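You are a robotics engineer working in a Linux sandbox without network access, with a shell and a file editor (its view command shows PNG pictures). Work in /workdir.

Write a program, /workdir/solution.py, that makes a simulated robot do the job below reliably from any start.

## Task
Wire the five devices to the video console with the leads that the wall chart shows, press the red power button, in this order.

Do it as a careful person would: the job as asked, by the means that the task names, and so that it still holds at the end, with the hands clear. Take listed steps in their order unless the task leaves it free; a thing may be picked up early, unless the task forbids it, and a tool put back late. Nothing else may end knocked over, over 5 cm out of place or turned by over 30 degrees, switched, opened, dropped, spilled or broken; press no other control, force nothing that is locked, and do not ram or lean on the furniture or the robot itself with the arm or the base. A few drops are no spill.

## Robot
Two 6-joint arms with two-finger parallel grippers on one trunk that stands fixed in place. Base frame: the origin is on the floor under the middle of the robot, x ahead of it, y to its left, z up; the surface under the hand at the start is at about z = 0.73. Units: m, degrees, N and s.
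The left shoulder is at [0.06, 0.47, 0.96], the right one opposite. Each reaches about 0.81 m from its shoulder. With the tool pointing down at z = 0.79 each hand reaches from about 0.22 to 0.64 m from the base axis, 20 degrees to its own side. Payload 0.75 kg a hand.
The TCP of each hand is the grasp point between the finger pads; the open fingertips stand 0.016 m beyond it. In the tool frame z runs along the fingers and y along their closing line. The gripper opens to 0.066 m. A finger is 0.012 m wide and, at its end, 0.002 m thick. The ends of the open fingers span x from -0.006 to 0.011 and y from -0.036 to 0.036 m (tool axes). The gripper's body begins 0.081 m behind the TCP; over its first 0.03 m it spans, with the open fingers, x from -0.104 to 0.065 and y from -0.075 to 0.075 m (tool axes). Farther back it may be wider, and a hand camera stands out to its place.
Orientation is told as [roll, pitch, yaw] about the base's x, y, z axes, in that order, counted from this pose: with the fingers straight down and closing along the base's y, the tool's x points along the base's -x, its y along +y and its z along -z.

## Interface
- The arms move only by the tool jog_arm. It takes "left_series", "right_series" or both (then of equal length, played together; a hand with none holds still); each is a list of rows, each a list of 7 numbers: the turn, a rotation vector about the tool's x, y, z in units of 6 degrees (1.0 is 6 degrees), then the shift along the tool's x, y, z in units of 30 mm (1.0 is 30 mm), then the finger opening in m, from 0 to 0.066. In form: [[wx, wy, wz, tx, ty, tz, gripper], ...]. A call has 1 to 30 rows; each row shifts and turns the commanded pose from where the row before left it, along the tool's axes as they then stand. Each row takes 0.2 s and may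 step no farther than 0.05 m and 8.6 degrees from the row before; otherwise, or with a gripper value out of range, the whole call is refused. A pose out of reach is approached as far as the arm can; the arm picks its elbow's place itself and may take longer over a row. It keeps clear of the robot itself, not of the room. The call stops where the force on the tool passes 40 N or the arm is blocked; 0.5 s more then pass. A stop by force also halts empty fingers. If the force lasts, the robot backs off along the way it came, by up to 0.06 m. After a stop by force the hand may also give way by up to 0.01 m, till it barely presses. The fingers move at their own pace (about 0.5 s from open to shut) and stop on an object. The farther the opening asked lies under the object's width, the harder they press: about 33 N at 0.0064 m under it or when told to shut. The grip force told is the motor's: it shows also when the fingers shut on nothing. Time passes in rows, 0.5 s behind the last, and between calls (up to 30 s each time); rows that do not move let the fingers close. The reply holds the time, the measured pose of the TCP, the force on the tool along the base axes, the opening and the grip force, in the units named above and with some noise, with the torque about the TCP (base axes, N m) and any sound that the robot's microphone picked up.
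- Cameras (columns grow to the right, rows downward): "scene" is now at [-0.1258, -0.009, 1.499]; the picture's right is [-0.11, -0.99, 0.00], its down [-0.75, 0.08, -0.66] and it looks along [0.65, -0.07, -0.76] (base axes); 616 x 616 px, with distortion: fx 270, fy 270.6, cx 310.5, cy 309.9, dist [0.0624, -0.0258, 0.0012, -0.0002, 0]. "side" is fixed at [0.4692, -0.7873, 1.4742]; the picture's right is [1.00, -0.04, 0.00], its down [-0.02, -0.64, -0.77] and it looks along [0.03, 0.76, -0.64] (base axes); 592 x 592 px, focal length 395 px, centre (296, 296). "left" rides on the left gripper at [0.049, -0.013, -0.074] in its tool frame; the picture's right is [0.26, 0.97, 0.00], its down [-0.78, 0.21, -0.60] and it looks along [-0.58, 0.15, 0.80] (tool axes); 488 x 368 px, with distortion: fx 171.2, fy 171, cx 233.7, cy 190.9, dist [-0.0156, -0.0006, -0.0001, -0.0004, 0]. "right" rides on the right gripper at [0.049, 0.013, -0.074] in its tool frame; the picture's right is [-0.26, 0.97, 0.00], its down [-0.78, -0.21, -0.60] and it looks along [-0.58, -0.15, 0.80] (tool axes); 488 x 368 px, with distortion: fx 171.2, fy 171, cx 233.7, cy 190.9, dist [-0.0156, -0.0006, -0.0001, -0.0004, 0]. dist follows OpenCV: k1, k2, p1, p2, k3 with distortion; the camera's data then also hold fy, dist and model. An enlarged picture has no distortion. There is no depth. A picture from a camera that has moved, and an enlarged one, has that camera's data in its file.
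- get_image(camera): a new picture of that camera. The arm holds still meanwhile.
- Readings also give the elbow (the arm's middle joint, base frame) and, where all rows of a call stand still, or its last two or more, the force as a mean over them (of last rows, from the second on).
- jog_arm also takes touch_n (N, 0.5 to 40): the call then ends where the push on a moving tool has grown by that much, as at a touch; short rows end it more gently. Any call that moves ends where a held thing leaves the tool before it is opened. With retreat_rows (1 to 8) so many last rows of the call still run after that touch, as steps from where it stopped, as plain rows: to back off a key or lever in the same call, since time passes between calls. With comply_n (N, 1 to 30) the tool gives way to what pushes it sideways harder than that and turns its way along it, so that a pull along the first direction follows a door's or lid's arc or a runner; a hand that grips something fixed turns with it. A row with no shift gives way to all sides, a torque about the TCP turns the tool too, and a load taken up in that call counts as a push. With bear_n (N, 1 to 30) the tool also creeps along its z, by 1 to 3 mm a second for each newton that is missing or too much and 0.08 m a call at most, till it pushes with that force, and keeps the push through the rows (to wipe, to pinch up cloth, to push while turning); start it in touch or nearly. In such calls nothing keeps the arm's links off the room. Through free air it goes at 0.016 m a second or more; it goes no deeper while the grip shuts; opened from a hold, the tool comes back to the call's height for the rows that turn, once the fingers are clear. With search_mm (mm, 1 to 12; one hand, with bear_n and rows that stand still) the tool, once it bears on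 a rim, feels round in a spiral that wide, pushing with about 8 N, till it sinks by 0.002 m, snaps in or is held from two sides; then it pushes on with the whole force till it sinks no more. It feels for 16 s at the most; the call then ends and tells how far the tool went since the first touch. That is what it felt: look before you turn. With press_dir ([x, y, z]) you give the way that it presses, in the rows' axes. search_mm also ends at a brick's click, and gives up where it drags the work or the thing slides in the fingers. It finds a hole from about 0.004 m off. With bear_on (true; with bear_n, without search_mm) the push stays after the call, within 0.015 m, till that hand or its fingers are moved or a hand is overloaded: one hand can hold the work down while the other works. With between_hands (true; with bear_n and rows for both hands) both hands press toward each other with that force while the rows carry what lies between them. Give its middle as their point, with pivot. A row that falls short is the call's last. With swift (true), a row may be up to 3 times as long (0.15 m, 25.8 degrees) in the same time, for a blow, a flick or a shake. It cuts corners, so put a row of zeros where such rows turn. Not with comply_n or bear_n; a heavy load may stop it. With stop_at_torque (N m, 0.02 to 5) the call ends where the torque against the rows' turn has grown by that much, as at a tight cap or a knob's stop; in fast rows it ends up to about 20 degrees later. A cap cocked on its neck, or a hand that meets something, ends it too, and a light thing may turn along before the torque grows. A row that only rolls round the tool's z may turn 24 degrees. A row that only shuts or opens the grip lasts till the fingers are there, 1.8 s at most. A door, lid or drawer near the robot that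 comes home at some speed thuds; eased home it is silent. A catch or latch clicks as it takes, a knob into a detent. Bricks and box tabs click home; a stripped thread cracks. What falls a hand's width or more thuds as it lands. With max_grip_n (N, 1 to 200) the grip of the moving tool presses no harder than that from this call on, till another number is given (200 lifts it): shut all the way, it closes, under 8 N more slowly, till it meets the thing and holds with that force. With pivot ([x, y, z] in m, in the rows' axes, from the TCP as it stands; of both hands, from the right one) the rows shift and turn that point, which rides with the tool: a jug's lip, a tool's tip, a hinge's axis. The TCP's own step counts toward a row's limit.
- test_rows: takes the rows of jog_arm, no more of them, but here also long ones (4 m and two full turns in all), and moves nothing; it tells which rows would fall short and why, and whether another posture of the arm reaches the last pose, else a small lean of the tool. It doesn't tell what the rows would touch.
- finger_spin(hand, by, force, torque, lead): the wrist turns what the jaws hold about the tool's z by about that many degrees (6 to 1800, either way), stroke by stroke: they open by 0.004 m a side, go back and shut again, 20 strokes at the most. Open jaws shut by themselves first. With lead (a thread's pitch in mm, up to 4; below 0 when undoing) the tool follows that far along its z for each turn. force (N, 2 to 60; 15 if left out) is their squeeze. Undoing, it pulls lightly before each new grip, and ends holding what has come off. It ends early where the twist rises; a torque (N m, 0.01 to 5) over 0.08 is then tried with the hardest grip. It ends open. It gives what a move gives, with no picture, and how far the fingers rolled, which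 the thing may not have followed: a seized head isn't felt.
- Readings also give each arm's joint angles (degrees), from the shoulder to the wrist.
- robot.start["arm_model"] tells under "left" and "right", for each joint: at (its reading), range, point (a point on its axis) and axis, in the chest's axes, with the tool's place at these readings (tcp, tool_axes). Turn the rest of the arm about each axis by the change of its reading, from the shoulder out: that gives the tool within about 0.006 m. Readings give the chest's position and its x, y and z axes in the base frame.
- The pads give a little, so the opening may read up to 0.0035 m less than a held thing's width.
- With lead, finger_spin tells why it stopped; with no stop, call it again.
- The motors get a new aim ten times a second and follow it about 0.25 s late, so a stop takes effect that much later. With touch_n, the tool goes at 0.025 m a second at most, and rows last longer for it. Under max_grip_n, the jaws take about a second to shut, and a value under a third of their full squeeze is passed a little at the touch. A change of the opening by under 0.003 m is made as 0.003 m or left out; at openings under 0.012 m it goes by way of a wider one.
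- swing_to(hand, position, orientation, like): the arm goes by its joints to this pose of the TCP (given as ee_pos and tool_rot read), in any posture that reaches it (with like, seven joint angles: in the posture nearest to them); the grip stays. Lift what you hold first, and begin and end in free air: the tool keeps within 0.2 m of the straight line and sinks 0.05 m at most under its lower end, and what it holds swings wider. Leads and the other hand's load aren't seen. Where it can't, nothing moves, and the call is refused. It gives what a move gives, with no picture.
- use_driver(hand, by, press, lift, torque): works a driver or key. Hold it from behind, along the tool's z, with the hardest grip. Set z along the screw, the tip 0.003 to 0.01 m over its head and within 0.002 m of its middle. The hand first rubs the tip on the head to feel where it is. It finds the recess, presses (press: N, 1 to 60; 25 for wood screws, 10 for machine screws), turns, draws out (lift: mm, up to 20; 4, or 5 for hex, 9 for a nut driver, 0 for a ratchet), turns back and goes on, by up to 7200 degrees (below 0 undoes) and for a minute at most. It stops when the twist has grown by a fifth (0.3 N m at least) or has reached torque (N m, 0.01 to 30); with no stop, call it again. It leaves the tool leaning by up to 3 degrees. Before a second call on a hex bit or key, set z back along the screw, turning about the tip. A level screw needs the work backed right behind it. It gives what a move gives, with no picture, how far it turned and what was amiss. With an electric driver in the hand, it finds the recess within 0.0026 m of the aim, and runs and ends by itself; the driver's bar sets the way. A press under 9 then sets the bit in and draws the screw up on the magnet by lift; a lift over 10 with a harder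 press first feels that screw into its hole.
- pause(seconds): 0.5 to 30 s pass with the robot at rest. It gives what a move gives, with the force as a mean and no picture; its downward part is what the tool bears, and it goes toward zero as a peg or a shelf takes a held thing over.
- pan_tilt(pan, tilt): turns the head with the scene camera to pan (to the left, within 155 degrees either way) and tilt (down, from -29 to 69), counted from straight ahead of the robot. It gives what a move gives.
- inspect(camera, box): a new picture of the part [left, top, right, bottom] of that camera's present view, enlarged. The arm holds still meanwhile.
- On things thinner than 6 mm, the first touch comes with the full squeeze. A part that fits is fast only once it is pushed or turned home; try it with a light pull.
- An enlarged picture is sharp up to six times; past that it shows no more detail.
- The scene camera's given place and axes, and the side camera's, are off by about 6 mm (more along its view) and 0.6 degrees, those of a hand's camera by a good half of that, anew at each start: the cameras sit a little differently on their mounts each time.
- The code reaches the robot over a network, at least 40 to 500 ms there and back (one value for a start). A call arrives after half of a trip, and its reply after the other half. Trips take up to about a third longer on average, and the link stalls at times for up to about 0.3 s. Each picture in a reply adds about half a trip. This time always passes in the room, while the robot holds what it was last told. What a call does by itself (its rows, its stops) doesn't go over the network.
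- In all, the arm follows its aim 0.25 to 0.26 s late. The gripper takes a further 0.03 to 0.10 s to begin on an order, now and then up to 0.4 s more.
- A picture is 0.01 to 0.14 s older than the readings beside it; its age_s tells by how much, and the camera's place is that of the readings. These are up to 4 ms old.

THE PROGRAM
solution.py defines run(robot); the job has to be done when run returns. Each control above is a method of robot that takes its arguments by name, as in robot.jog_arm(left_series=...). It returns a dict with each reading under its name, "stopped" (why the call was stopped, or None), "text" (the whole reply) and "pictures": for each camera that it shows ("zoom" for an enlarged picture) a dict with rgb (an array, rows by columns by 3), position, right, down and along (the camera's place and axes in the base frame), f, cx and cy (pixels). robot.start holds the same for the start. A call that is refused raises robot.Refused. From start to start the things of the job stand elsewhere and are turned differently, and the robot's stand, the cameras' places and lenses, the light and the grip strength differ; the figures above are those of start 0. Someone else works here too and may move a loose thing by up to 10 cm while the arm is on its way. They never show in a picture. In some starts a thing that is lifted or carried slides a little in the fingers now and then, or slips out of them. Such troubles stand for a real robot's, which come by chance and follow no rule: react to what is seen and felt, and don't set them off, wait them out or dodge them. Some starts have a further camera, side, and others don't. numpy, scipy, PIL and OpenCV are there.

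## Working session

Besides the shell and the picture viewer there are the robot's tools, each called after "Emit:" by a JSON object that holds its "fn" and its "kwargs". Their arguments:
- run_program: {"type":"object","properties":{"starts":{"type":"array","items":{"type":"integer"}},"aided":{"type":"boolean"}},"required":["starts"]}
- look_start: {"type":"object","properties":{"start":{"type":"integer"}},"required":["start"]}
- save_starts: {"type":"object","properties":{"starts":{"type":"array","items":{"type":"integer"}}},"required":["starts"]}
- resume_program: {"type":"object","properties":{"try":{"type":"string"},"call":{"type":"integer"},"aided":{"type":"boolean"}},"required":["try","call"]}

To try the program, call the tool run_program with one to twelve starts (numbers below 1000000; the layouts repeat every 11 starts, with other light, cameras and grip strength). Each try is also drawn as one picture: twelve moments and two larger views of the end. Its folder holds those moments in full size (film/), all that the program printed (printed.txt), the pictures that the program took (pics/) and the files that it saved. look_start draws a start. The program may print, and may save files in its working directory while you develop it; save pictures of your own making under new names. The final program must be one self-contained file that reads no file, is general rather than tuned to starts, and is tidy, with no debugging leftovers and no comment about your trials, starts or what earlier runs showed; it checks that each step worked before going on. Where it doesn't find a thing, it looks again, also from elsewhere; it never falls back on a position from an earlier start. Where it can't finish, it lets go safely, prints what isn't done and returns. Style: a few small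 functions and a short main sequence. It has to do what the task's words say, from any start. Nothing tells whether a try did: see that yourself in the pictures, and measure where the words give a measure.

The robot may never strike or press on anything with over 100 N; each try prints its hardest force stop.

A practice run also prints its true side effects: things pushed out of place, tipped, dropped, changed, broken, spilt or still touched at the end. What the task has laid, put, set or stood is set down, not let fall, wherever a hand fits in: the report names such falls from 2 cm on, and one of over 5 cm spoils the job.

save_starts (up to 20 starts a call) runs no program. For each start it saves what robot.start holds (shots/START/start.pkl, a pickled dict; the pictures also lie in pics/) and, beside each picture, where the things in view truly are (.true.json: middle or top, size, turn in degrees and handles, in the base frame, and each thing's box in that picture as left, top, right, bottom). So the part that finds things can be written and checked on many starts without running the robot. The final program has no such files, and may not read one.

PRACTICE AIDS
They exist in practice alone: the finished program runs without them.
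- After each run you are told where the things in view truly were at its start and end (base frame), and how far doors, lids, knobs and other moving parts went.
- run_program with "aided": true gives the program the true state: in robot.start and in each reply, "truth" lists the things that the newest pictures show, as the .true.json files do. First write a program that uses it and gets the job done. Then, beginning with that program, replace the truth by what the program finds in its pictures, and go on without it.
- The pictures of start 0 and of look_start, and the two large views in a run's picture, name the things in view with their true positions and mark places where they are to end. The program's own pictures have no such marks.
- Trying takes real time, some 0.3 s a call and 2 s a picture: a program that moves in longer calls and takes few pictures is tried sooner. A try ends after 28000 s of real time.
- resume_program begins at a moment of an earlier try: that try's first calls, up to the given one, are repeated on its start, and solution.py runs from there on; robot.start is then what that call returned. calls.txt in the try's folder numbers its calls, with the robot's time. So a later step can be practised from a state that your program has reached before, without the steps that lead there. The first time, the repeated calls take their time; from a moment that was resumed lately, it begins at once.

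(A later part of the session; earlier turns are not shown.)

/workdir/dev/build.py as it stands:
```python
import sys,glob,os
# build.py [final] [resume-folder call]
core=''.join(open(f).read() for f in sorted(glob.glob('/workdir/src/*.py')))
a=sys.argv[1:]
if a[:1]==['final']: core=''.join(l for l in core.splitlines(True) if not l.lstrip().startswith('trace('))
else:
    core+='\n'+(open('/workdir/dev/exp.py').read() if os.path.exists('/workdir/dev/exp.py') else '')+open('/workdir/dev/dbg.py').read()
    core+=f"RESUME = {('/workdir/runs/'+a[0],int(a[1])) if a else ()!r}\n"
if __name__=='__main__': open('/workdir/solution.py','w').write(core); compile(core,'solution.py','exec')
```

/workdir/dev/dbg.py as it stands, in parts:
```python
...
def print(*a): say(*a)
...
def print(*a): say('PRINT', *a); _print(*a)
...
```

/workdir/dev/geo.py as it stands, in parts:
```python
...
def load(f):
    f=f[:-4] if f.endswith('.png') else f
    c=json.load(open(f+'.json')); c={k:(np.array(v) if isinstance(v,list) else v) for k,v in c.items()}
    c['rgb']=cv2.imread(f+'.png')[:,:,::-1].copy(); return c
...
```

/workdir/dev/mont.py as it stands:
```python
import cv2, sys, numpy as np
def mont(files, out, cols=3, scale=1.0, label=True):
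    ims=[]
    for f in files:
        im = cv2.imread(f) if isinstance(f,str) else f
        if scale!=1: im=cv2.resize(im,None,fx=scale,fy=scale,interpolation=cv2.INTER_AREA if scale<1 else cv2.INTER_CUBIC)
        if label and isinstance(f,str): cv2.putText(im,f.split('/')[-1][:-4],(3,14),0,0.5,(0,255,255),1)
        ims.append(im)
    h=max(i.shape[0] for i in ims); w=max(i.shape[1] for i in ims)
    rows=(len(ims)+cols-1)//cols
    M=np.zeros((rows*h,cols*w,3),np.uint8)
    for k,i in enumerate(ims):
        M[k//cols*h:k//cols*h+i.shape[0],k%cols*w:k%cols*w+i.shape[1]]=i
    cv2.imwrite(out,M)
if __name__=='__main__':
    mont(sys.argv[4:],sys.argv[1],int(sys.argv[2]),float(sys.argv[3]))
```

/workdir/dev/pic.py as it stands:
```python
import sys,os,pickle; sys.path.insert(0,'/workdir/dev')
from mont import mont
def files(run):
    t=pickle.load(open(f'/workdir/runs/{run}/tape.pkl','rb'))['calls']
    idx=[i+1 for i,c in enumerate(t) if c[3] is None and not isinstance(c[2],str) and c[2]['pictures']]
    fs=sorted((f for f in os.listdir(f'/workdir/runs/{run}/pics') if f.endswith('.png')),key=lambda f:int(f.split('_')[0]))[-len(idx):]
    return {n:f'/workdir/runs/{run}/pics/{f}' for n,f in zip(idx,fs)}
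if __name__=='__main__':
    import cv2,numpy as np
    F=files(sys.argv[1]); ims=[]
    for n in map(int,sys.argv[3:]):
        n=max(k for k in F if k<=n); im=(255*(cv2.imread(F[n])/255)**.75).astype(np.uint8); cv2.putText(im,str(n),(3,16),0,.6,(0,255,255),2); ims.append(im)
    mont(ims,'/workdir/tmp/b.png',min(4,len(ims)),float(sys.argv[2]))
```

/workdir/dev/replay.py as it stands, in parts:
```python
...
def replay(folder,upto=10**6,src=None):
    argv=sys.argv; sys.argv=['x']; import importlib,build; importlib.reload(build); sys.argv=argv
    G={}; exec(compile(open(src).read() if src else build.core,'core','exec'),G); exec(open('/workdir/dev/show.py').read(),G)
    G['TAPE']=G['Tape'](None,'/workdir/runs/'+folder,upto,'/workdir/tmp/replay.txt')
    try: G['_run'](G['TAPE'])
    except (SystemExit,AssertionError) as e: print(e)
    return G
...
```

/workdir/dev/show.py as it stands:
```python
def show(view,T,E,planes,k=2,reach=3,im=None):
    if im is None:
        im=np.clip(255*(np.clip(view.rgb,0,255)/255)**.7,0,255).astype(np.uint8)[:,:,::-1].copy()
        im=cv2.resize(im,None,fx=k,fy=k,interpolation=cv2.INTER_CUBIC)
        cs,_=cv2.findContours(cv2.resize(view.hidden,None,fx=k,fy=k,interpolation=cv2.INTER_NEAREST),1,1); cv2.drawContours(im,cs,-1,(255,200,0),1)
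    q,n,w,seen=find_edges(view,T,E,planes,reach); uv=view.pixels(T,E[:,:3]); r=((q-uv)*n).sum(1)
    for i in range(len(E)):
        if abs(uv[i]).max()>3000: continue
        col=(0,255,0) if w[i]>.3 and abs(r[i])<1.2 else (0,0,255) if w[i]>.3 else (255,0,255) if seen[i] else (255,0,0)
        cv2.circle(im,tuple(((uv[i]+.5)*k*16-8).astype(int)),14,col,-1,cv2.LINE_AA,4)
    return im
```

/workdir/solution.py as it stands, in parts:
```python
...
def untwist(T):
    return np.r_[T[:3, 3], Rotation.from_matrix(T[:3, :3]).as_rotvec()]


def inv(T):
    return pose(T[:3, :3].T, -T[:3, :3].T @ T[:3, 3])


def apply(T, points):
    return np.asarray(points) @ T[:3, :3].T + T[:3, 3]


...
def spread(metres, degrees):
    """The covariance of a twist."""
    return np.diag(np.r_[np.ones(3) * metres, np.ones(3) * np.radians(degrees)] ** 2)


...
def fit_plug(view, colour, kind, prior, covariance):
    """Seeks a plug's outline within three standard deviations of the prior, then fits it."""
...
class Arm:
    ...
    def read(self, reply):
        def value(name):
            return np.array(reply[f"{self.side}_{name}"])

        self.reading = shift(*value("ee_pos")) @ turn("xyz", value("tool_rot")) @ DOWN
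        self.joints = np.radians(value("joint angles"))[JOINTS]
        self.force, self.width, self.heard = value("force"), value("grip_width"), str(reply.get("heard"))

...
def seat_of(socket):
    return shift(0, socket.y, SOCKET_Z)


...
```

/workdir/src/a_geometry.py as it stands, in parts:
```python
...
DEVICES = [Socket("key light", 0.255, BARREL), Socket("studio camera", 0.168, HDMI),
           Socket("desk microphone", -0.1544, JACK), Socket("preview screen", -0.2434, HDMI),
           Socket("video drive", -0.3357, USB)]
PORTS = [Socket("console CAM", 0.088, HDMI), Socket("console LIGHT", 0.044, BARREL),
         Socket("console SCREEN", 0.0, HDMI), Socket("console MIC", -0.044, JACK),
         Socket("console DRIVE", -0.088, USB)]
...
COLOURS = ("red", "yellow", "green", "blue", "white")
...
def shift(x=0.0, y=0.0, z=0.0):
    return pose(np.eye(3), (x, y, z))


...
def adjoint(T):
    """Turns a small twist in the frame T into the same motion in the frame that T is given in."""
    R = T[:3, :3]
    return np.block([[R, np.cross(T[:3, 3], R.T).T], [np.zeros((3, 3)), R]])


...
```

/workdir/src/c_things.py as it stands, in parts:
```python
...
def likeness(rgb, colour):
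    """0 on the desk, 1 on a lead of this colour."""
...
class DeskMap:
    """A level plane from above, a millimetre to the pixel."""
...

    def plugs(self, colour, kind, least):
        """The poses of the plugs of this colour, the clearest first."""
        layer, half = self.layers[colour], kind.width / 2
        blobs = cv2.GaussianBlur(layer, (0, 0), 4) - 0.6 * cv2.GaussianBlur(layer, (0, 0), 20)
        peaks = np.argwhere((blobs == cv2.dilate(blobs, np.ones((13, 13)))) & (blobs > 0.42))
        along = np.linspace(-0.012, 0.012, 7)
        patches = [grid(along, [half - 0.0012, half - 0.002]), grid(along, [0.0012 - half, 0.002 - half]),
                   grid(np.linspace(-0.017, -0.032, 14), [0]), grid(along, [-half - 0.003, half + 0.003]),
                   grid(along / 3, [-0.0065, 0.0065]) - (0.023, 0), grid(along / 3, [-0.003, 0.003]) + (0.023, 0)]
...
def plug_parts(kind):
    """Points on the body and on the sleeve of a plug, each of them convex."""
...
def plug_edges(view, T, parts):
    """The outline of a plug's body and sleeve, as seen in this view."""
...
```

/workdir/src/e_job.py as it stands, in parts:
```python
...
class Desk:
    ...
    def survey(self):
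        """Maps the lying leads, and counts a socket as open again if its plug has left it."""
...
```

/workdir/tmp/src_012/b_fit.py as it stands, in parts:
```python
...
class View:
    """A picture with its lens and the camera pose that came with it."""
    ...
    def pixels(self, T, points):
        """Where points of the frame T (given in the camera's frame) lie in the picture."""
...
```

View /workdir/tmp/b.png

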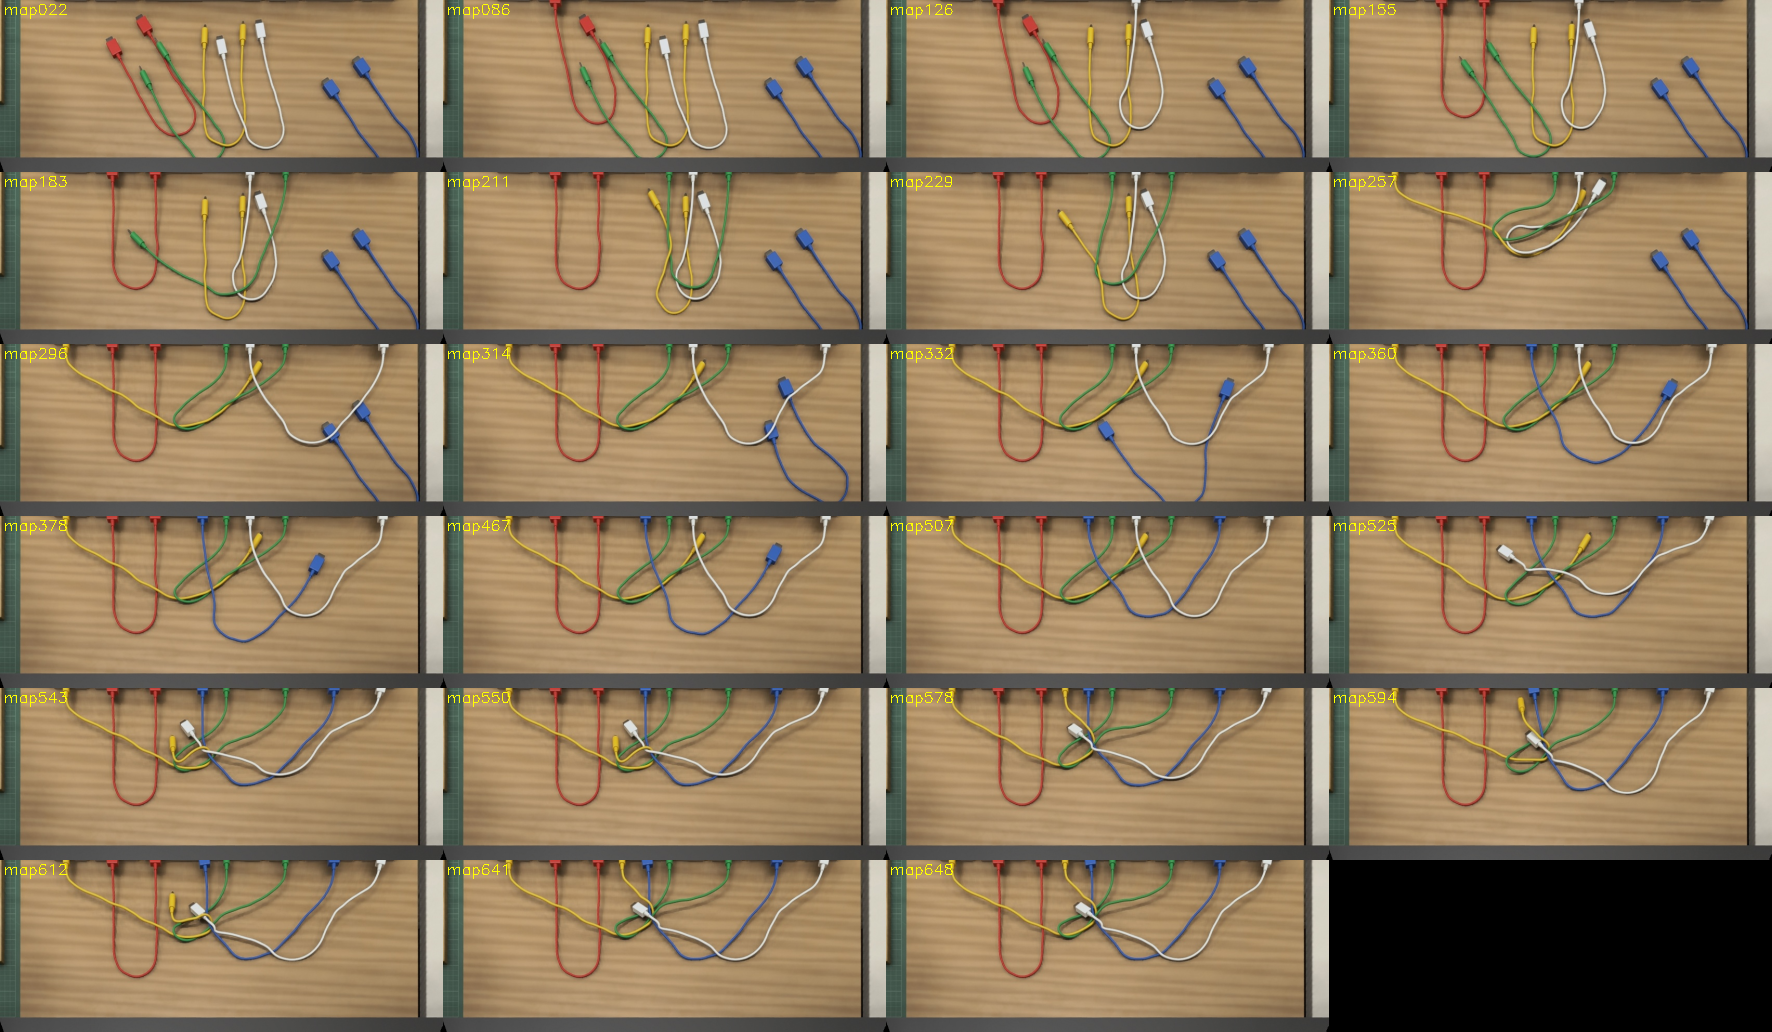

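View /workdir/tmp/a.png

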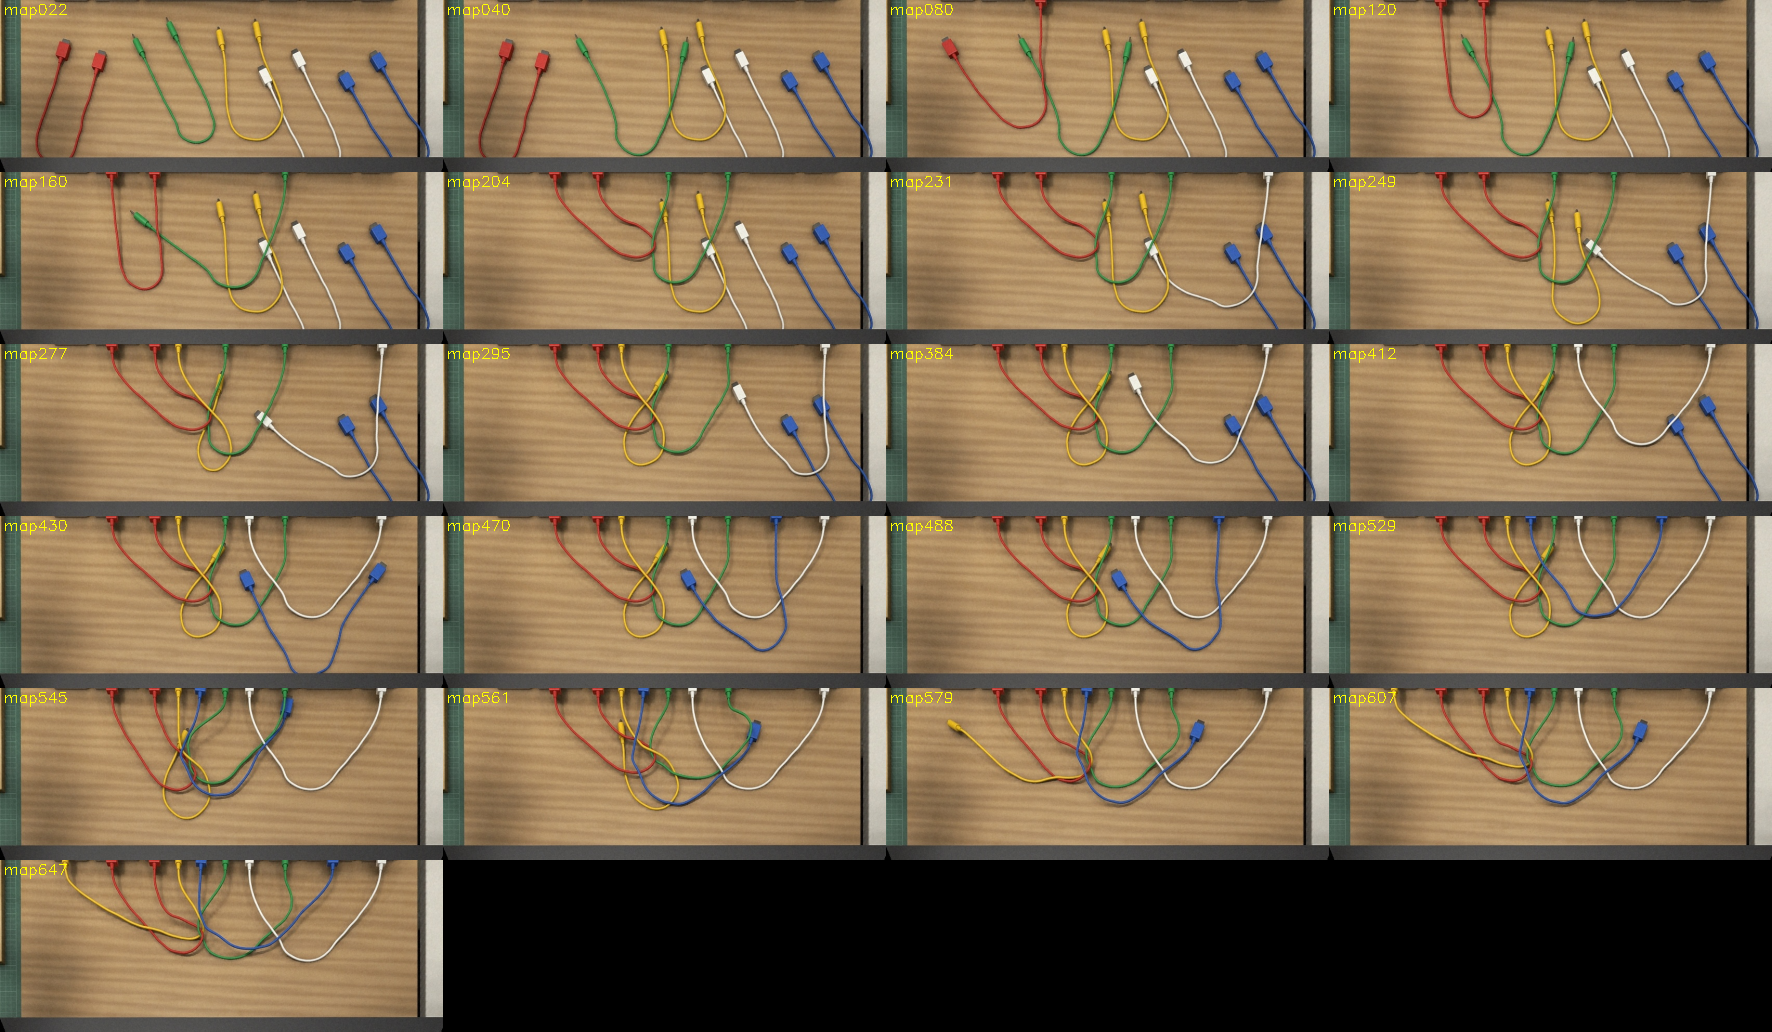

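```bash
cd /workdir && f(){ awk -F'[][]' -v a=$2 -v b=$3 '$2>=a && $2<=b' runs/013_start$1/log.txt | grep -E 'push|near|truth|STOP|HEARD|plug ' | sed 's/  */ /g' | cut -c1-150; }; f 0 284 301; echo; f 0 241 268; echo; f 7 171 200
```

```text
[286] plug [ 1.15 -0.86 0.56 0.02 -0.43 -2.22] 0.63 w 10.2
[286] truth est [-39.54 -49.31 28.16] true [-29.00 -51.25 21.97] est-true [-10.54 1.93 6.18] base [484.00 -42.00 759.00]
[289] near [-0.86 -0.72 -1.83 -0.29 -0.27 -0.20]
[290] push 0 [ 2.13 1.32 -2.18 -0.27 -0.17 -0.08] [-4.50 -4.70 1.60]
[291] push 5 [ 4.74 0.06 0.68 -0.44 0.03 -0.16] [-3.70 -1.10 -1.60]
[292] push 10 [ 8.51 -0.65 1.60 0.09 -0.09 -0.07] [-7.60 1.00 -2.90]
[293] push 15 [10.96 -0.90 0.16 -0.60 0.03 -0.44] [-17.00 -4.30 1.90]
[294] push 20 [11.49 -1.03 0.05 -0.59 0.42 -0.23] [-20.30 -3.60 -1.30]
[295] push 25 [11.96 -1.18 -0.08 -0.42 0.52 -0.44] [-23.30 -1.80 -2.50]
[296] STOP stopped in row 5 (right hand): the arm was blocked; the commanded pose is now the measured one
[296] push 30 [11.72 -0.59 0.07 -0.33 0.62 -0.38] [ 0.00 -0.30 2.00]
[298] STOP stopped in row 7 (right hand): the held thing left the tool; the commanded pose is now the measured one

[243] plug [ 0.96 0.32 -0.07 0.04 -0.80 0.74] 0.8 w 10.6
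[243] truth est [-39.99 44.91 29.11] true [-28.72 42.75 21.97] est-true [-11.27 2.16 7.14] base [ 484.00 52.00 759.00]
[246] near [-1.53 0.85 0.10 0.27 -0.51 0.17]
[247] push 0 [ 1.71 -1.84 -0.72 0.27 -0.23 0.19] [-3.70 2.80 4.10]
[248] push 5 [ 1.74 -2.28 -2.37 0.10 -0.14 -0.41] [-3.10 -2.10 0.00]
[249] push 10 [ 3.91 -0.48 -2.42 0.20 -0.24 -0.46] [-5.60 -2.70 -3.60]
[250] push 15 [ 6.33 -0.76 -2.29 0.11 -0.25 0.00] [-16.40 4.60 3.30]
[251] push 20 [ 6.56 -1.26 -2.84 0.20 0.04 -0.14] [-25.70 7.10 4.70]
[252] push 25 [ 6.68 -1.56 -3.89 0.27 0.34 0.11] [-30.20 10.60 6.20]
[253] STOP stopped in row 6 (left hand): the arm was blocked; the commanded pose is now the measured one
[253] push 30 [ 7.00 -0.06 -3.32 0.27 0.44 0.52] [-0.10 1.80 -1.30]
[258] plug [-1.02 -0.13 1.50 0.00 -5.26 -0.63] 0.79 w 10.6
[258] truth est [-42.18 41.44 28.31] true [-30.73 38.76 20.97] est-true [-11.45 2.68 7.33] base [ 482.00 48.00 758.00]
[261] near [-2.85 -0.74 -0.26 0.25 -0.30 -0.09]
[262] push 0 [ 1.45 -0.60 -0.13 0.35 -0.11 -0.03] [-6.90 5.80 3.90]
[263] push 5 [ 3.33 -0.21 -0.27 -0.10 -0.03 -0.23] [-1.30 -3.60 -0.80]
[264] push 10 [ 4.76 -0.65 0.08 -0.09 -0.14 -0.12] [-9.70 2.60 -0.40]
[265] push 15 [ 6.42 -0.90 -0.31 0.09 0.06 -0.03] [-17.20 3.80 1.10]
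[266] HEARD heard: snap
[266] push 20 [10.76 -0.86 -0.33 -0.17 -0.06 -0.04] [-18.70 1.60 -0.70]

[173] plug [ 0.72 0.18 0.23 -0.00 0.36 0.18] 0.74 w 10.6
[173] truth est [-43.04 -39.59 26.35] true [-52.01 -39.89 19.72] est-true [ 8.97 0.30 6.63] base [ 482.00 17.00 756.00]
[176] near [-2.10 0.05 -1.02 0.40 0.17 0.41]
[177] push 0 [ 1.84 -0.79 0.07 0.32 0.08 0.48] [-2.80 3.50 1.00]
[178] push 5 [ 4.30 0.45 0.14 0.43 -0.20 0.22] [-1.70 -3.00 -2.10]
[179] push 10 [ 5.51 0.69 0.13 0.18 -0.29 -0.04] [-6.90 -0.90 -1.20]
[180] push 15 [ 8.60 0.95 1.91 0.09 -0.18 0.33] [-13.10 2.00 1.60]
[181] push 20 [ 8.95 1.09 1.76 0.26 -0.07 0.44] [-20.40 3.40 2.10]
[182] push 25 [ 9.51 1.07 1.86 0.17 0.03 0.29] [-19.30 -1.80 -2.10]
[183] STOP stopped in row 5 (left hand): the arm was blocked; the commanded pose is now the measured one
[183] push 30 [ 9.07 -0.22 1.57 0.08 0.14 0.14] [-1.00 2.10 3.30]
[188] plug [ 0.64 -0.15 -1.53 0.01 4.27 -0.97] 0.68 w 10.9
[188] truth est [-44.71 -41.76 29.45] true [-55.00 -41.90 23.72] est-true [ 10.29 0.14 5.74] base [ 479.00 15.00 760.00]
[191] near [-1.36 1.07 -0.49 0.16 -0.35 0.01]
[192] push 0 [ 3.32 0.84 0.30 0.17 -0.31 0.03] [-2.60 3.50 0.80]
[193] push 5 [ 4.86 0.81 -0.24 0.00 0.02 -0.17] [-5.20 1.50 -0.30]
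[194] push 10 [ 6.63 0.80 -0.05 0.09 0.03 -0.11] [-8.20 1.10 0.10]
[195] push 15 [10.29 1.06 0.05 -0.15 -0.07 -0.08] [-10.10 -0.30 -2.50]
[196] push 20 [11.46 1.22 -0.17 0.01 0.17 -0.15] [-14.40 1.80 -0.70]
[197] HEARD heard: snap
[197] push 25 [16.36 1.68 0.31 -0.47 -0.06 0.01] [-17.80 -3.30 -2.90]
```

```bash
cd /workdir && python3 - <<'E'
import re,glob
for f in sorted(glob.glob('runs/013_*/log.txt')):
    cur=''
    for l in open(f):
        nums=lambda s:[float(x) for x in re.findall(r'-?\d+\.?\d*',s)]
        if '=====' in l: w=l.split(); tag=w[2][0]+('c' if w[3]=='console' else 'd')+' '+re.search(r'(left|right) \[',l).group(1)[0]
        if '] near' in l:
            if cur: print(cur)
            v=nums(l)[1:]; cur=f"{f[14]} {l.split()[0]} {tag} {v[0]:.1f},{v[1]:.1f},{v[2]:.1f} r{v[4]:.1f},{v[5]:.1f}:"; n=0
        if '] push' in l: v=nums(l)[1:]; cur+=f" {v[1]:.1f}"; last=v
        if 'snap' in l and 'HEARD' in l: cur+=' S'
    print(cur)
E
grep -h seated runs/013_start7/log.txt | tail -1; grep -h -A12 button runs/013_start7/log.txt | cut -c1-150
```

```text
0 [38] wc r -1.6,-2.1,-0.2 r-0.2,-0.2: 1.7 2.2 3.2 5.8 S 9.8
0 [66] gd r -2.5,0.6,1.2 r-0.3,0.1: 3.3 6.0 9.9 12.1 S 17.1
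0 [109] rc l -2.3,-0.6,-0.3 r-0.2,0.2: 1.4 2.2 3.0 3.3
0 [121] rc l -1.7,0.1,-0.5 r-0.1,0.2: 1.2 2.4 2.9 3.3
0 [133] rc l -2.5,0.6,2.8 r-0.2,0.3: 1.8 2.3 3.1 4.9 S 9.9
0 [161] rd l -3.3,-0.2,-0.3 r-0.1,0.0: 1.7 3.0 3.3 5.6 S 10.4
0 [189] yd l -3.1,0.2,-0.7 r0.3,0.1: 1.6 2.7 3.8 6.0 6.9 S 10.6
0 [218] wd r -1.5,-0.4,-0.5 r0.2,-0.3: 1.1 1.1 3.9 5.4 S 9.3
0 [246] yc l -1.5,0.8,0.1 r-0.5,0.2: 1.7 1.7 3.9 6.3 6.6 6.7 7.0
0 [261] yc l -2.9,-0.7,-0.3 r-0.3,-0.1: 1.4 3.3 4.8 6.4 S 10.8
0 [289] gc r -0.9,-0.7,-1.8 r-0.3,-0.2: 2.1 4.7 8.5 11.0 11.5 12.0 11.7
0 [356] bc r -3.1,-0.5,-0.1 r-0.3,-0.4: 1.2 3.0 4.5 5.8 S 10.0
0 [384] bd r -2.0,-0.9,0.5 r-0.3,-0.2: 0.6 2.5 3.7 5.0 S 9.1
2 [38] rd l -2.6,0.4,-0.5 r0.2,0.3: 1.2 2.1 2.4 2.9
2 [50] rd l -2.9,0.0,0.3 r0.3,0.4: 1.2 2.3 2.8 3.1
2 [62] rd l -1.8,-0.2,1.3 r0.3,0.5: 1.3 2.1 2.0 3.1
2 [74] rd l -2.2,-0.1,-2.1 r0.6,0.2: 1.4 1.8 3.3 5.8 S 9.1
2 [102] wc r -2.1,-0.8,-0.1 r0.1,-0.2: -0.6 -0.3 -0.2 0.0
2 [114] wc r -1.3,-0.9,0.7 r-0.4,-0.1: -0.1 0.1 3.1 4.4 S 8.8
2 [142] rc l -2.4,0.0,-0.1 r0.3,0.1: 1.6 2.3 3.3 5.1 6.0 S 10.7
2 [171] gd r -2.7,-0.2,-0.4 r-0.5,-0.2: 2.9 5.3 9.2 11.3 S 16.2
2 [199] gc r -2.4,-0.6,1.2 r-0.5,-0.3: 2.8 5.5 10.0 11.8 S 16.6
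2 [245] yd l -2.4,0.6,-0.7 r0.3,-0.1: 2.1 3.5 5.9 7.4 S 11.4
2 [273] wd r -2.5,0.1,-1.1 r0.3,-0.1: 0.8 0.9 1.0 1.0
2 [285] wd r -1.4,-0.8,0.3 r0.3,-0.4: 0.8 3.1 3.9 S 8.0
2 [348] bc l -2.9,0.1,-0.9 r0.3,0.1: 0.7 1.1 3.0 5.5 S 9.7
2 [394] bd r -1.3,-0.2,0.5 r0.2,-0.6: 0.3 1.1 1.6 2.7
2 [406] bd r -2.3,-0.8,-0.1 r0.3,-0.5: 1.1 1.6 2.3 2.8
2 [418] bd r -1.7,-0.4,1.5 r0.2,-0.5: 0.2 0.9 1.0 1.6
2 [430] bd r -2.4,0.1,-2.4 r0.1,-0.6: -0.9 -1.0 -0.8 -0.8
2 [442] bd r -2.4,1.8,0.7 r0.3,-0.4: -1.0 -1.0 -0.8 -0.8
2 [454] bd r -2.4,-1.6,0.6 r0.2,-0.4: -0.6 0.5 1.6 2.0
2 [483] bd r -3.3,0.2,-0.4 r0.1,-0.1: 0.3 0.2 1.9 2.7
2 [495] bd r -2.1,0.3,-0.1 r-0.0,-0.1: -0.2 0.2 2.0 3.7 S 8.7
2 [566] yc l -1.4,-0.5,0.5 r-0.0,-0.1: 2.2 3.2 5.7 7.2 S 11.6
2 [628] yc l -1.8,0.6,-0.6 r-0.5,0.1: 1.0 2.6 3.5 5.4 6.5 S 10.6
7 [56] rc l -3.0,0.9,-0.9 r0.3,0.3: 1.2 1.2 1.4 1.5
7 [68] rc l -2.2,0.6,-0.8 r0.3,-0.1: 1.7 2.1 3.5 5.4 S 9.8
7 [96] rd l -1.3,0.5,0.1 r0.3,0.4: 1.3 1.4 1.4 1.6
7 [108] rd l -2.5,0.0,-0.1 r0.1,0.5: 1.4 2.8 3.8 5.9 S 10.7
7 [136] gd r -2.9,-0.4,-1.1 r-0.2,-0.2: 1.3 1.2 1.2 1.3
7 [148] gd r -2.8,0.2,-0.2 r-0.1,-0.2: 0.9 0.9 5.2 9.8 S 15.1
7 [176] gc l -2.1,0.1,-1.0 r0.2,0.4: 1.8 4.3 5.5 8.6 8.9 9.5 9.1
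7 [191] gc l -1.4,1.1,-0.5 r-0.3,0.0: 3.3 4.9 6.6 10.3 11.5 S 16.4
7 [220] wd r -1.9,0.3,0.2 r-0.1,-0.2: 0.7 2.4 4.1 S 8.2
7 [265] yc l -3.1,0.6,-0.6 r0.3,0.6: 1.9 3.7 6.2 7.4 S 11.6
7 [311] wc r -1.6,0.0,0.3 r-0.1,-0.3: -0.1 0.1 2.0 3.0
7 [323] wc r -2.8,-0.3,-0.2 r-0.1,-0.1: -0.7 -0.5 1.5 3.0
7 [335] wc r -2.2,-0.2,0.8 r0.2,-0.3: -0.7 -0.3 1.6 2.3
7 [347] wc r -2.3,-1.0,-3.1 r-0.0,-0.5: -0.9 -1.0 -1.0 -0.9
7 [359] wc r -2.6,1.9,-0.1 r-0.2,-0.3: -1.0 -0.9 -0.9 -0.8
7 [371] wc r -0.9,-2.8,0.4 r-0.1,-0.3: -1.0 1.1 1.7 3.0
7 [400] wc r -1.7,-1.3,-0.3 r-0.4,-0.2: 0.5 0.6 2.9 4.0 S 8.5
7 [446] bd r -2.4,0.2,-0.6 r0.3,-0.3: 0.5 0.9 2.2 3.0
7 [458] bd r -1.6,-0.2,-0.8 r0.3,-0.3: 0.5 1.8 2.3 4.1 S 9.2
7 [504] bc l -2.0,0.7,-0.8 r0.2,0.7: 0.6 2.3 2.9 3.1
7 [516] bc l -1.5,-1.6,0.4 r-0.2,-0.3: 0.7 1.7 3.0 4.9 5.6 S 9.8
7 [595] yd l -2.5,-0.1,-1.1 r0.6,-0.1: 2.5 2.8 3.9 6.6 S 11.0
7 [623] bd r -2.4,-0.4,0.2 r-0.0,-0.2: 0.1 2.0 2.5 3.2
7 [635] bd r -1.8,-1.1,0.3 r-0.1,-0.1: 0.3 1.9 3.2 4.2 S 8.7
[647] seated [('r', 1.0, True), ('r', 1.0, True), ('y', 1.0, True), ('y', 1.0, True), ('g', 1.0, True), ('g', 1.0, True), ('b', 1.0, True), ('b', 1.0, True), ('w', 1.0, True), ('w', 1.0, True)]
[648] button [ 67.00 -70.00  61.00   0.00   0.00   0.00] 506
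[650]   locate r True [-28 -74 117] moved [-1.11 -0.03 -0.19] [ 0.15 -0.38  0.21] share 0.97
[651]   shut 0.0 z 116.9 [-1.50 -3.10  0.60] [ 59  50  68 -63  50  97]
[656] press 0 [ 1.63  1.62  5.39] [-1.50 -1.70  0.50] None
[657]    HEARD heard: click
[657] press 4 [-0.94 -1.28 -4.15] [ 0.00 -0.10  5.70] click
```

```bash
cd /workdir && python3 - <<'E'
import pickle,numpy as np
for s,col,y in((0,'white',-.081),(2,'white',-.329),(2,'blue',.007),(7,'white',-.279)):
    t=pickle.load(open(f'runs/013_start{s}/tape.pkl','rb'))['calls']; last=None; out=[]
    for i,c in enumerate(t):
        r=c[2]
        if isinstance(r,str): continue
        for x in r.get('truth') or []:
            if x['name']==col+' plug' and abs(x['centre'][1]-y)<.01 and x['centre'][0]>.502:
                v=(x['centre'],x['yaw'])
                if v!=last: out.append(f"{i+1}:{[int(round(k*1e3)) for k in x['centre']]},{x['yaw']:.0f}")
                last=v
    print(s,col,' '.join(out).replace(', ',','))
    print('   ',[(i+1,c[2].get('heard')) for i,c in enumerate(t) if not isinstance(c[2],str) and c[2].get('heard') not in (None,'snap')])
import sys; sys.path.insert(0,'dev'); from pic import files; from mont import mont; import cv2
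F=files('013_start7'); k=list(F); F0=files('013_start0'); k0=list(F0)
mont([cv2.imread(F[k[-3]])[170:450],cv2.imread(F[k[-1]])[170:450],cv2.imread(F0[k0[-1]])[100:380]],'tmp/a.png',3)
E
```

```text
0 white 40:[503,-80,757],-90 41:[504,-81,757],-90 42:[506,-81,757],-90 43:[510,-81,758],-90 236:[510,-82,755],-89 237:[510,-82,753],-87 238:[510,-82,752],-87 239:[506,-84,755],-81 334:[506,-84,755],-80 335:[506,-85,755],-80 377:[506,-85,756],-79
    []
2 white 287:[504,-330,758],-90 288:[506,-330,758],-90 289:[509,-330,758],-90 290:[510,-330,758],-90 304:[510,-330,758],-91 305:[510,-330,758],-90 309:[510,-329,758],-92 310:[510,-329,758],-93 311:[510,-329,758],-94 323:[510,-329,758],-93 498:[510,-329,757],-93 516:[509,-325,758],-107 517:[509,-325,758],-106 518:[509,-325,758],-107 519:[509,-325,758],-106 520:[509,-325,758],-105 521:[509,-326,758],-104 534:[509,-326,758],-103 536:[508,-326,758],-103 561:[508,-326,758],-102 634:[508,-326,758],-101
    [(516, 'pop'), (587, 'pop')]
2 blue 351:[504,7,758],-90 352:[506,7,758],-90 353:[511,7,758],-90 412:[510,7,758],-90 587:[509,4,756],-81 603:[509,4,756],-82 608:[509,5,756],-82 621:[509,5,757],-83
    [(516, 'pop'), (587, 'pop')]
7 white 222:[504,-280,757],-89 223:[505,-280,757],-90 224:[509,-280,757],-89 225:[510,-280,757],-90 311:[510,-280,757],-91 322:[510,-279,757],-91 329:[510,-279,757],-92 346:[510,-279,757],-93 570:[510,-279,757],-94
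    [(538, 'pop'), (657, 'click')]
```

View /workdir/tmp/a.png

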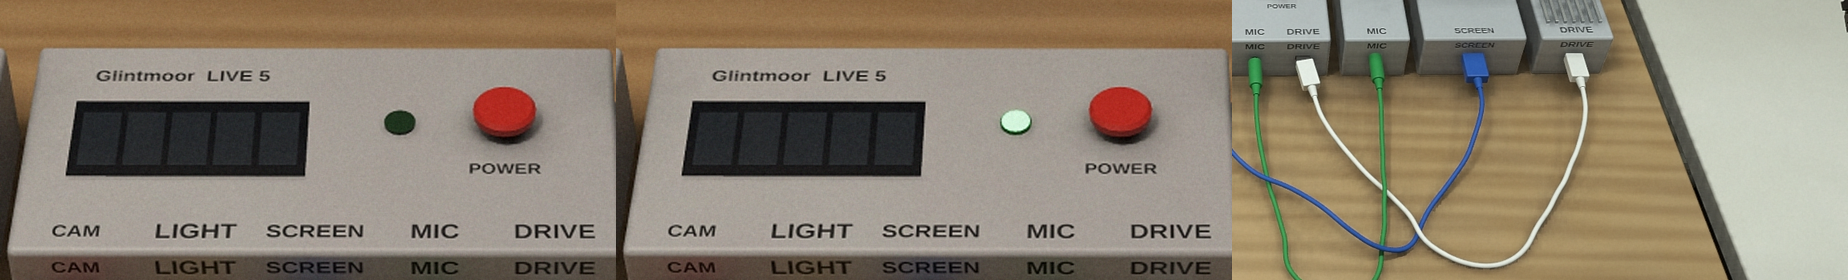

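```bash
cd /workdir && awk -F'[][]' '$2>=413 && $2<=422' runs/013_start7/log.txt | sed 's/  */ /g' | cut -c1-170; cat > dev/surveys.py <<'E'
# all surveys of a run as (call, views, seen, filled-truth)
import sys,pickle,cv2; sys.path.insert(0,'/workdir/dev')
from pic import files
def surveys(run,G):
    H={}; exec(compile(open(f'/workdir/runs/{run}/solution.py').read(),'core','exec'),H)
    H['TAPE']=T=H['Tape'](None,'/workdir/runs/'+run,10**6,'/workdir/tmp/replay.txt'); box={}
    init=H['Desk'].__init__
    def hook(self,robot): init(self,robot); box['d']=self; raise SystemExit
    H['Desk'].__init__=hook
    try: H['_run'](T)
    except SystemExit: pass
    d=box['d']; calls=T.old['calls']; F=files(run); out=[]
    for n in range(len(T.calls)+2,len(calls)+1):
        if all(calls[k][0]=='inspect' and calls[k][1]['camera']=='scene' for k in(n-2,n-1)) and not(calls[n-3][0]=='inspect' and calls[n-3][1]['camera']=='scene'):
            views=[G['View'](dict(calls[k][2]['pictures']['zoom'],rgb=cv2.imread(F[k+1])[:,:,::-1]),d.gains) for k in(n-2,n-1)]
            out.append((n,views,(calls[n-2][2].get('truth') or [])+(calls[n-1][2].get('truth') or [])))
    return d,out
E
cat > dev/t8.py <<'E'
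import sys; sys.path.insert(0,'dev'); runs=sys.argv[1:]; sys.argv=['x','final']
import build,time; exec(build.core)
from surveys import surveys
np.set_printoptions(precision=1,suppress=True,linewidth=200,floatmode='fixed',sign=' ')
for run in runs:
    d,S=surveys(run,globals()); E={}; odd=set()
    for n,views,truth in S[1::2]+S[-1:]:
        for colour,ends in d.wiring.items():
            for s in ends:
                t=[x for x in truth if x['name']==colour+' plug' and x['centre'][0]>.502 and abs(apply(inv(d.row),x['centre'])[1]-s.y)<.01 and x['centre'][2]>.75]
                if not t: continue
                f=fit_plug(views[s.y<-.04],colour,s.kind,d.seen@seat_of(s),spread((.003,.001,.0005),(.5,2,5))); e=untwist(inv(d.seen@seat_of(s))@f.pose)*np.r_[[1e3]*3,[57.3]*3]
                tx=t[0]['centre'][0]*1e3-(510+(s.kind.nose-.009)*500); ty=(t[0]['yaw']+180)%180-90
                if abs(tx)>1.2 or abs(ty)>3.5: odd.add(f"{colour[0]}{s.y:.2f} true {tx:.1f} {ty:.0f} est {e[0]:.1f} {e[5]:.0f} s{f.share:.1f}")
                else: E.setdefault(colour[0]+f'{s.y:.2f}',[]).append(np.r_[e[0],e[5]-ty,f.share])
    print(run,' '.join(f"{k}:x{np.min(v,0)[0]:.1f}..{np.max(v,0)[0]:.1f},a{np.abs(v).max(0)[1]:.0f},s{np.min(v,0)[2]:.1f}" for k,v in E.items())); print('   ',sorted(odd))
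E
time python3 dev/t8.py 013_start0 013_start2 013_start7
```

```text
[414] locate r True [-168 -281 66] moved [-0.39 0.10 0.61] [-0.08 0.24 0.03] share 1.0
[415] plug [-0.84 1.78 -0.19 -0.08 -0.07 2.31] 0.74 w 31.0
[415] truth est [-159.36 -276.73 5.19] true [-166.35 -277.21 -1.28] est-true [ 6.99 0.48 6.47] base [ 367.00 -220.00 735.00]
[420] STOP stopped in row 1 (right hand): the force on the tool passed its limit at 40 N (the readings are from after the stop); the commanded pose is now the me
[420] shut 19.0 z 23.0 [-9.00 -8.40 17.40] [ 42 26 126 -17 11 25]
[420] stopover [-115.00 -78.00 24.00]
013_start0 w-0.09:x0.1..0.1,a0,s1.0 g-0.15:x0.1..0.3,a1,s1.0 r0.17:x0.1..0.3,a0,s0.8 r0.09:x0.1..0.2,a0,s0.8 y0.26:x0.5..0.6,a2,s0.8 w-0.34:x-0.1..0.0,a1,s0.9 y0.04:x0.6..0.7,a1,s1.0 b-0.24:x0.2..0.2,a0,s0.8 b0.00:x0.1..0.1,a1,s1.0
    ['g-0.04 true -4.5 1 est -1.7 -0 s0.8', 'g-0.04 true -4.5 1 est -1.7 0 s0.8', 'g-0.04 true -4.5 1 est -1.8 -0 s0.8', 'w-0.09 true -4.0 10 est -1.3 6 s0.6', 'w-0.09 true -4.0 11 est -0.1 1 s0.1', 'w-0.09 true -4.0 9 est -1.7 6 s0.6']
013_start2 r0.17:x-0.6..-0.6,a1,s0.8 r0.09:x-0.1..0.0,a1,s0.8 w-0.09:x-0.2..0.2,a1,s1.0 g-0.15:x-0.1..0.1,a1,s1.0 g-0.04:x0.0..0.2,a1,s1.0 y0.26:x0.5..0.6,a2,s0.9 b0.00:x0.1..0.1,a0,s1.0 w-0.34:x-0.7..-0.6,a1,s0.8 b-0.24:x0.1..0.1,a1,s0.8 y0.04:x0.6..0.6,a0,s1.0
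    ['b0.00 true -1.0 7 est -2.5 5 s1.0', 'b0.00 true -1.0 7 est -2.6 5 s1.0', 'b0.00 true -1.0 9 est -2.6 7 s0.9', 'w-0.34 true -1.0 -14 est -1.3 -1 s0.4', 'w-0.34 true -2.0 -11 est -1.4 -1 s0.4', 'w-0.34 true -2.0 -11 est -1.5 -1 s0.4', 'w-0.34 true -2.0 -12 est -1.4 -1 s0.5', 'w-0.34 true -2.0 -13 est -1.4 -1 s0.5', 'w-0.34 true 0.0 -4 est -0.6 -2 s0.8']
013_start7 r0.17:x-0.1..0.0,a1,s0.8 r0.09:x-0.3..-0.0,a1,s0.8 g-0.15:x-0.1..0.2,a0,s1.0 g-0.04:x0.1..0.2,a1,s1.0 w-0.34:x-1.1..-0.8,a0,s0.7 y0.04:x0.5..0.5,a1,s1.0 w-0.09:x-0.4..-0.3,a1,s1.0 b-0.24:x-0.3..-0.2,a1,s0.8 b0.00:x-1.2..0.1,a0,s0.8 y0.26:x0.6..0.6,a2,s0.8
    ['b0.00 true -1.0 -4 est -1.2 -4 s0.8', 'b0.00 true -1.0 -5 est -1.2 -4 s0.7', 'g-0.04 true -1.5 -1 est -1.2 -1 s1.0', 'g-0.04 true -1.5 -1 est -1.2 -2 s1.0', 'g-0.15 true -2.5 0 est -1.9 1 s1.0', 'g-0.15 true -2.5 1 est -1.8 1 s1.0', 'w-0.34 true 0.0 -4 est -0.8 -3 s0.8']
real	1m20.329s
user	1m19.192s
sys	0m1.052s
```

```bash
cd /workdir && python3 - <<'E'
p='/workdir/src/c_things.py'; s=open(p).read()
s=s.replace('''    def plugs(self, colour, kind, least):''','''    def layering(self, colours):
        """Whether lead i lies on lead j, which shows as two pieces of j that end on either side of i."""
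        masks, disc = [self.layers[c] > 0.45 for c in colours], cv2.getStructuringElement(cv2.MORPH_ELLIPSE, (15, 15))
        gaps = []
        for mask in masks:
            _, labels, stats, _ = cv2.connectedComponentsWithStats(mask.astype(np.uint8))
            labels = np.where(mask & (stats[labels, cv2.CC_STAT_AREA] > 25), labels, 0).astype(np.float32)
            gaps.append(cv2.dilate(labels, disc) > cv2.erode(np.where(labels > 0, labels, np.float32(1e6)), disc))
        return np.array([[(mask & gap).sum() > 3 for gap in gaps] for mask in masks]) & ~np.eye(len(masks), dtype=bool)

    def plugs(self, colour, kind, least):''')
open(p,'w').write(s)
E
cat > dev/t9.py <<'E'
import sys; sys.path.insert(0,'dev'); runs=sys.argv[1:]; sys.argv=['x','final']
import build,time,pickle; exec(build.core)
from surveys import surveys
def txt(m): o=m.layering(COLOURS); return ' '.join(COLOURS[i][0]+'>'+COLOURS[j][0] for i,j in np.argwhere(o))
S=pickle.load(open('tmp/scenefits.pkl','rb'))
for s in range(11):
    d=pickle.load(open(f'runs/007_start{s}/survey.pkl','rb')); T,g=S[s]
    print(s,txt(DeskMap([View(d[k]['pictures']['zoom'],g) for k in('left','right')],T,(-.33,-.46),(0,.39),.0055)),end=' | ')
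for run in runs:
    d,S=surveys(run,globals()); print('\n',run)
    for n,views,_ in S[:14]: print(n,txt(DeskMap(views,d.seen,(-.33,-.46),(0,.39),.0055)),end=' | ')
E
python3 dev/t9.py 013_start0 013_start7
```

```text
0 b>w | 1 r>g g>r b>w | 2 y>g g>r g>y b>w w>y | 3 y>g g>y b>w | 4 r>g g>r b>w | 5 g>r g>y b>w | 6 b>w w>b | 7 y>w b>w | 8 y>g b>w w>b | 9 b>w | 10 b>w w>y | 
 013_start0
22 b>w | 50 b>w w>y | 78 y>w g>y g>w b>w w>y | 93 y>w g>y g>w b>w w>y | 145 r>g y>w g>y g>w b>w w>y | 173 r>g y>w g>y g>w b>w w>y | 202 r>g y>r y>g y>w g>w b>w w>y | 230 y>r y>g g>w b>w w>b | 273 y>r y>g g>w b>w w>b | 304 y>r g>w b>w w>b | 322 y>r g>w b>w w>b | 340 y>r g>w b>w w>b | 368 y>r g>w b>g b>w w>g w>b | 396 y>r g>w b>g b>w w>g w>b | 
 013_start7
22 y>w b>w | 40 y>w g>y b>w | 80 r>g y>w g>y b>w | 120 y>w g>y b>w | 160 r>g y>w g>y g>w b>w w>y | 204 r>g y>w g>r g>y g>w b>w w>y | 231 r>g y>w g>r g>y g>w b>w w>y w>b | 249 r>g g>r g>y g>w b>w w>b | 277 r>g y>r y>g g>r g>y g>w b>w w>b | 295 r>y r>g y>g g>y b>w w>b | 384 r>y r>g y>g g>y b>w w>g w>b | 412 r>y r>g y>g g>y b>w w>g w>b | 430 r>y r>g y>g g>y g>w b>g b>w w>g | 470 r>y r>g y>g g>y g>w b>g b>w w>g | 
```

```bash
cd /workdir && cat > dev/t10.py <<'E'
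import sys; sys.path.insert(0,'dev'); sys.argv=['x','final']
import build,time,pickle; exec(build.core); exec(open('dev/show.py').read())
from surveys import surveys; from mont import mont
np.set_printoptions(precision=1,suppress=True,linewidth=200,floatmode='fixed',sign=' ')
ims=[]
for run,ks in(('013_start0',[(8,'green'),(9,'white')]),('013_start2',[(4,'white'),(7,'blue')]),('013_start7',[(2,'green'),(8,'green')])):
    d,S=surveys(run,globals()); n,views,_=S[-1]
    for k,colour in ks:
        s=(DEVICES+PORTS)[k]; v=views[s.y<-.04]; A=adjoint(shift(.006)); cov=A@spread((.003,.0005,.0005),(.5,2,6))@A.T
        f=fit_plug(v,colour,s.kind,d.seen@seat_of(s),cov); print(run,colour,untwist(inv(d.seen@seat_of(s))@f.pose)*np.r_[[1e3]*3,[57.3]*3],round(f.share,2))
        im=show(v,f.pose,plug_edges(v,f.pose,plug_parts(s.kind)),likeness(v.rgb,colour),4); u=(v.pixels(d.seen@seat_of(s),[[-.015,0,0]])[0]*4).astype(int)
        ims.append(im[max(u[1]-150,0):u[1]+150,max(u[0]-150,0):u[0]+150])
    m=DeskMap(views,d.seen,(-.33,-.46),(0,.39),.0055); ims.append(None); ims.pop()
S=pickle.load(open('tmp/scenefits.pkl','rb'))
for s in range(11):
    d=pickle.load(open(f'runs/007_start{s}/survey.pkl','rb')); T,g=S[s]; m=DeskMap([View(d[k]['pictures']['zoom'],g) for k in('left','right')],T,(-.29,-.39),(-.01,.3),.0055)
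    lo=cv2.GaussianBlur(m.rgb,(0,0),.6).min(2); w=m.layers['white']>.45; nb=cv2.dilate((m.layers['blue']>.4).astype(np.uint8),np.ones((7,7)))>0
    print(s,np.percentile(lo[w&~nb],[5,25,75]).round(),np.percentile(lo[w&nb],[50,99]).round(),end='|')
mont(ims,'tmp/a.png',6)
E
python3 dev/t10.py
```

```text
013_start0 green [-1.81 -0.04 -0.06  0.00 -0.16  0.34] 0.87
013_start0 white [-1.25 -0.94 -0.01 -0.01 -0.01  7.89] 0.64
013_start2 white [-1.70  0.56 -0.08  0.00 -0.32 -5.33] 0.6
013_start2 blue [-2.52 -0.61 -0.09 -0.03 -0.35  5.21] 1.0
013_start7 green [-1.92 -0.07 -0.06  0.00 -0.12  0.56] 1.0
013_start7 green [-1.20  0.17 -0.04 -0.00 -0.05 -1.46] 1.0
0 [  90.00  121.00  185.00] [  92.00  108.00]|1 [  94.00  129.00  189.00] [  85.00  181.00]|2 [  92.00  123.00  179.00] [  94.00  110.00]|3 [  96.00  135.00  189.00] [  85.00  101.00]|4 [  95.00  129.00  185.00] [  87.00  105.00]|5 [  95.00  129.00  190.00] [  91.00  107.00]|6 [  91.00  128.00  189.00] [  86.00  169.00]|7 [  91.00  130.00  189.00] [  92.00  107.00]|8 [  94.00  128.00  191.00] [  87.00  194.00]|9 [  87.00  119.00  185.00] [  84.00  164.00]|10 [  93.00  126.00  190.00] [  86.00  101.00]|
```

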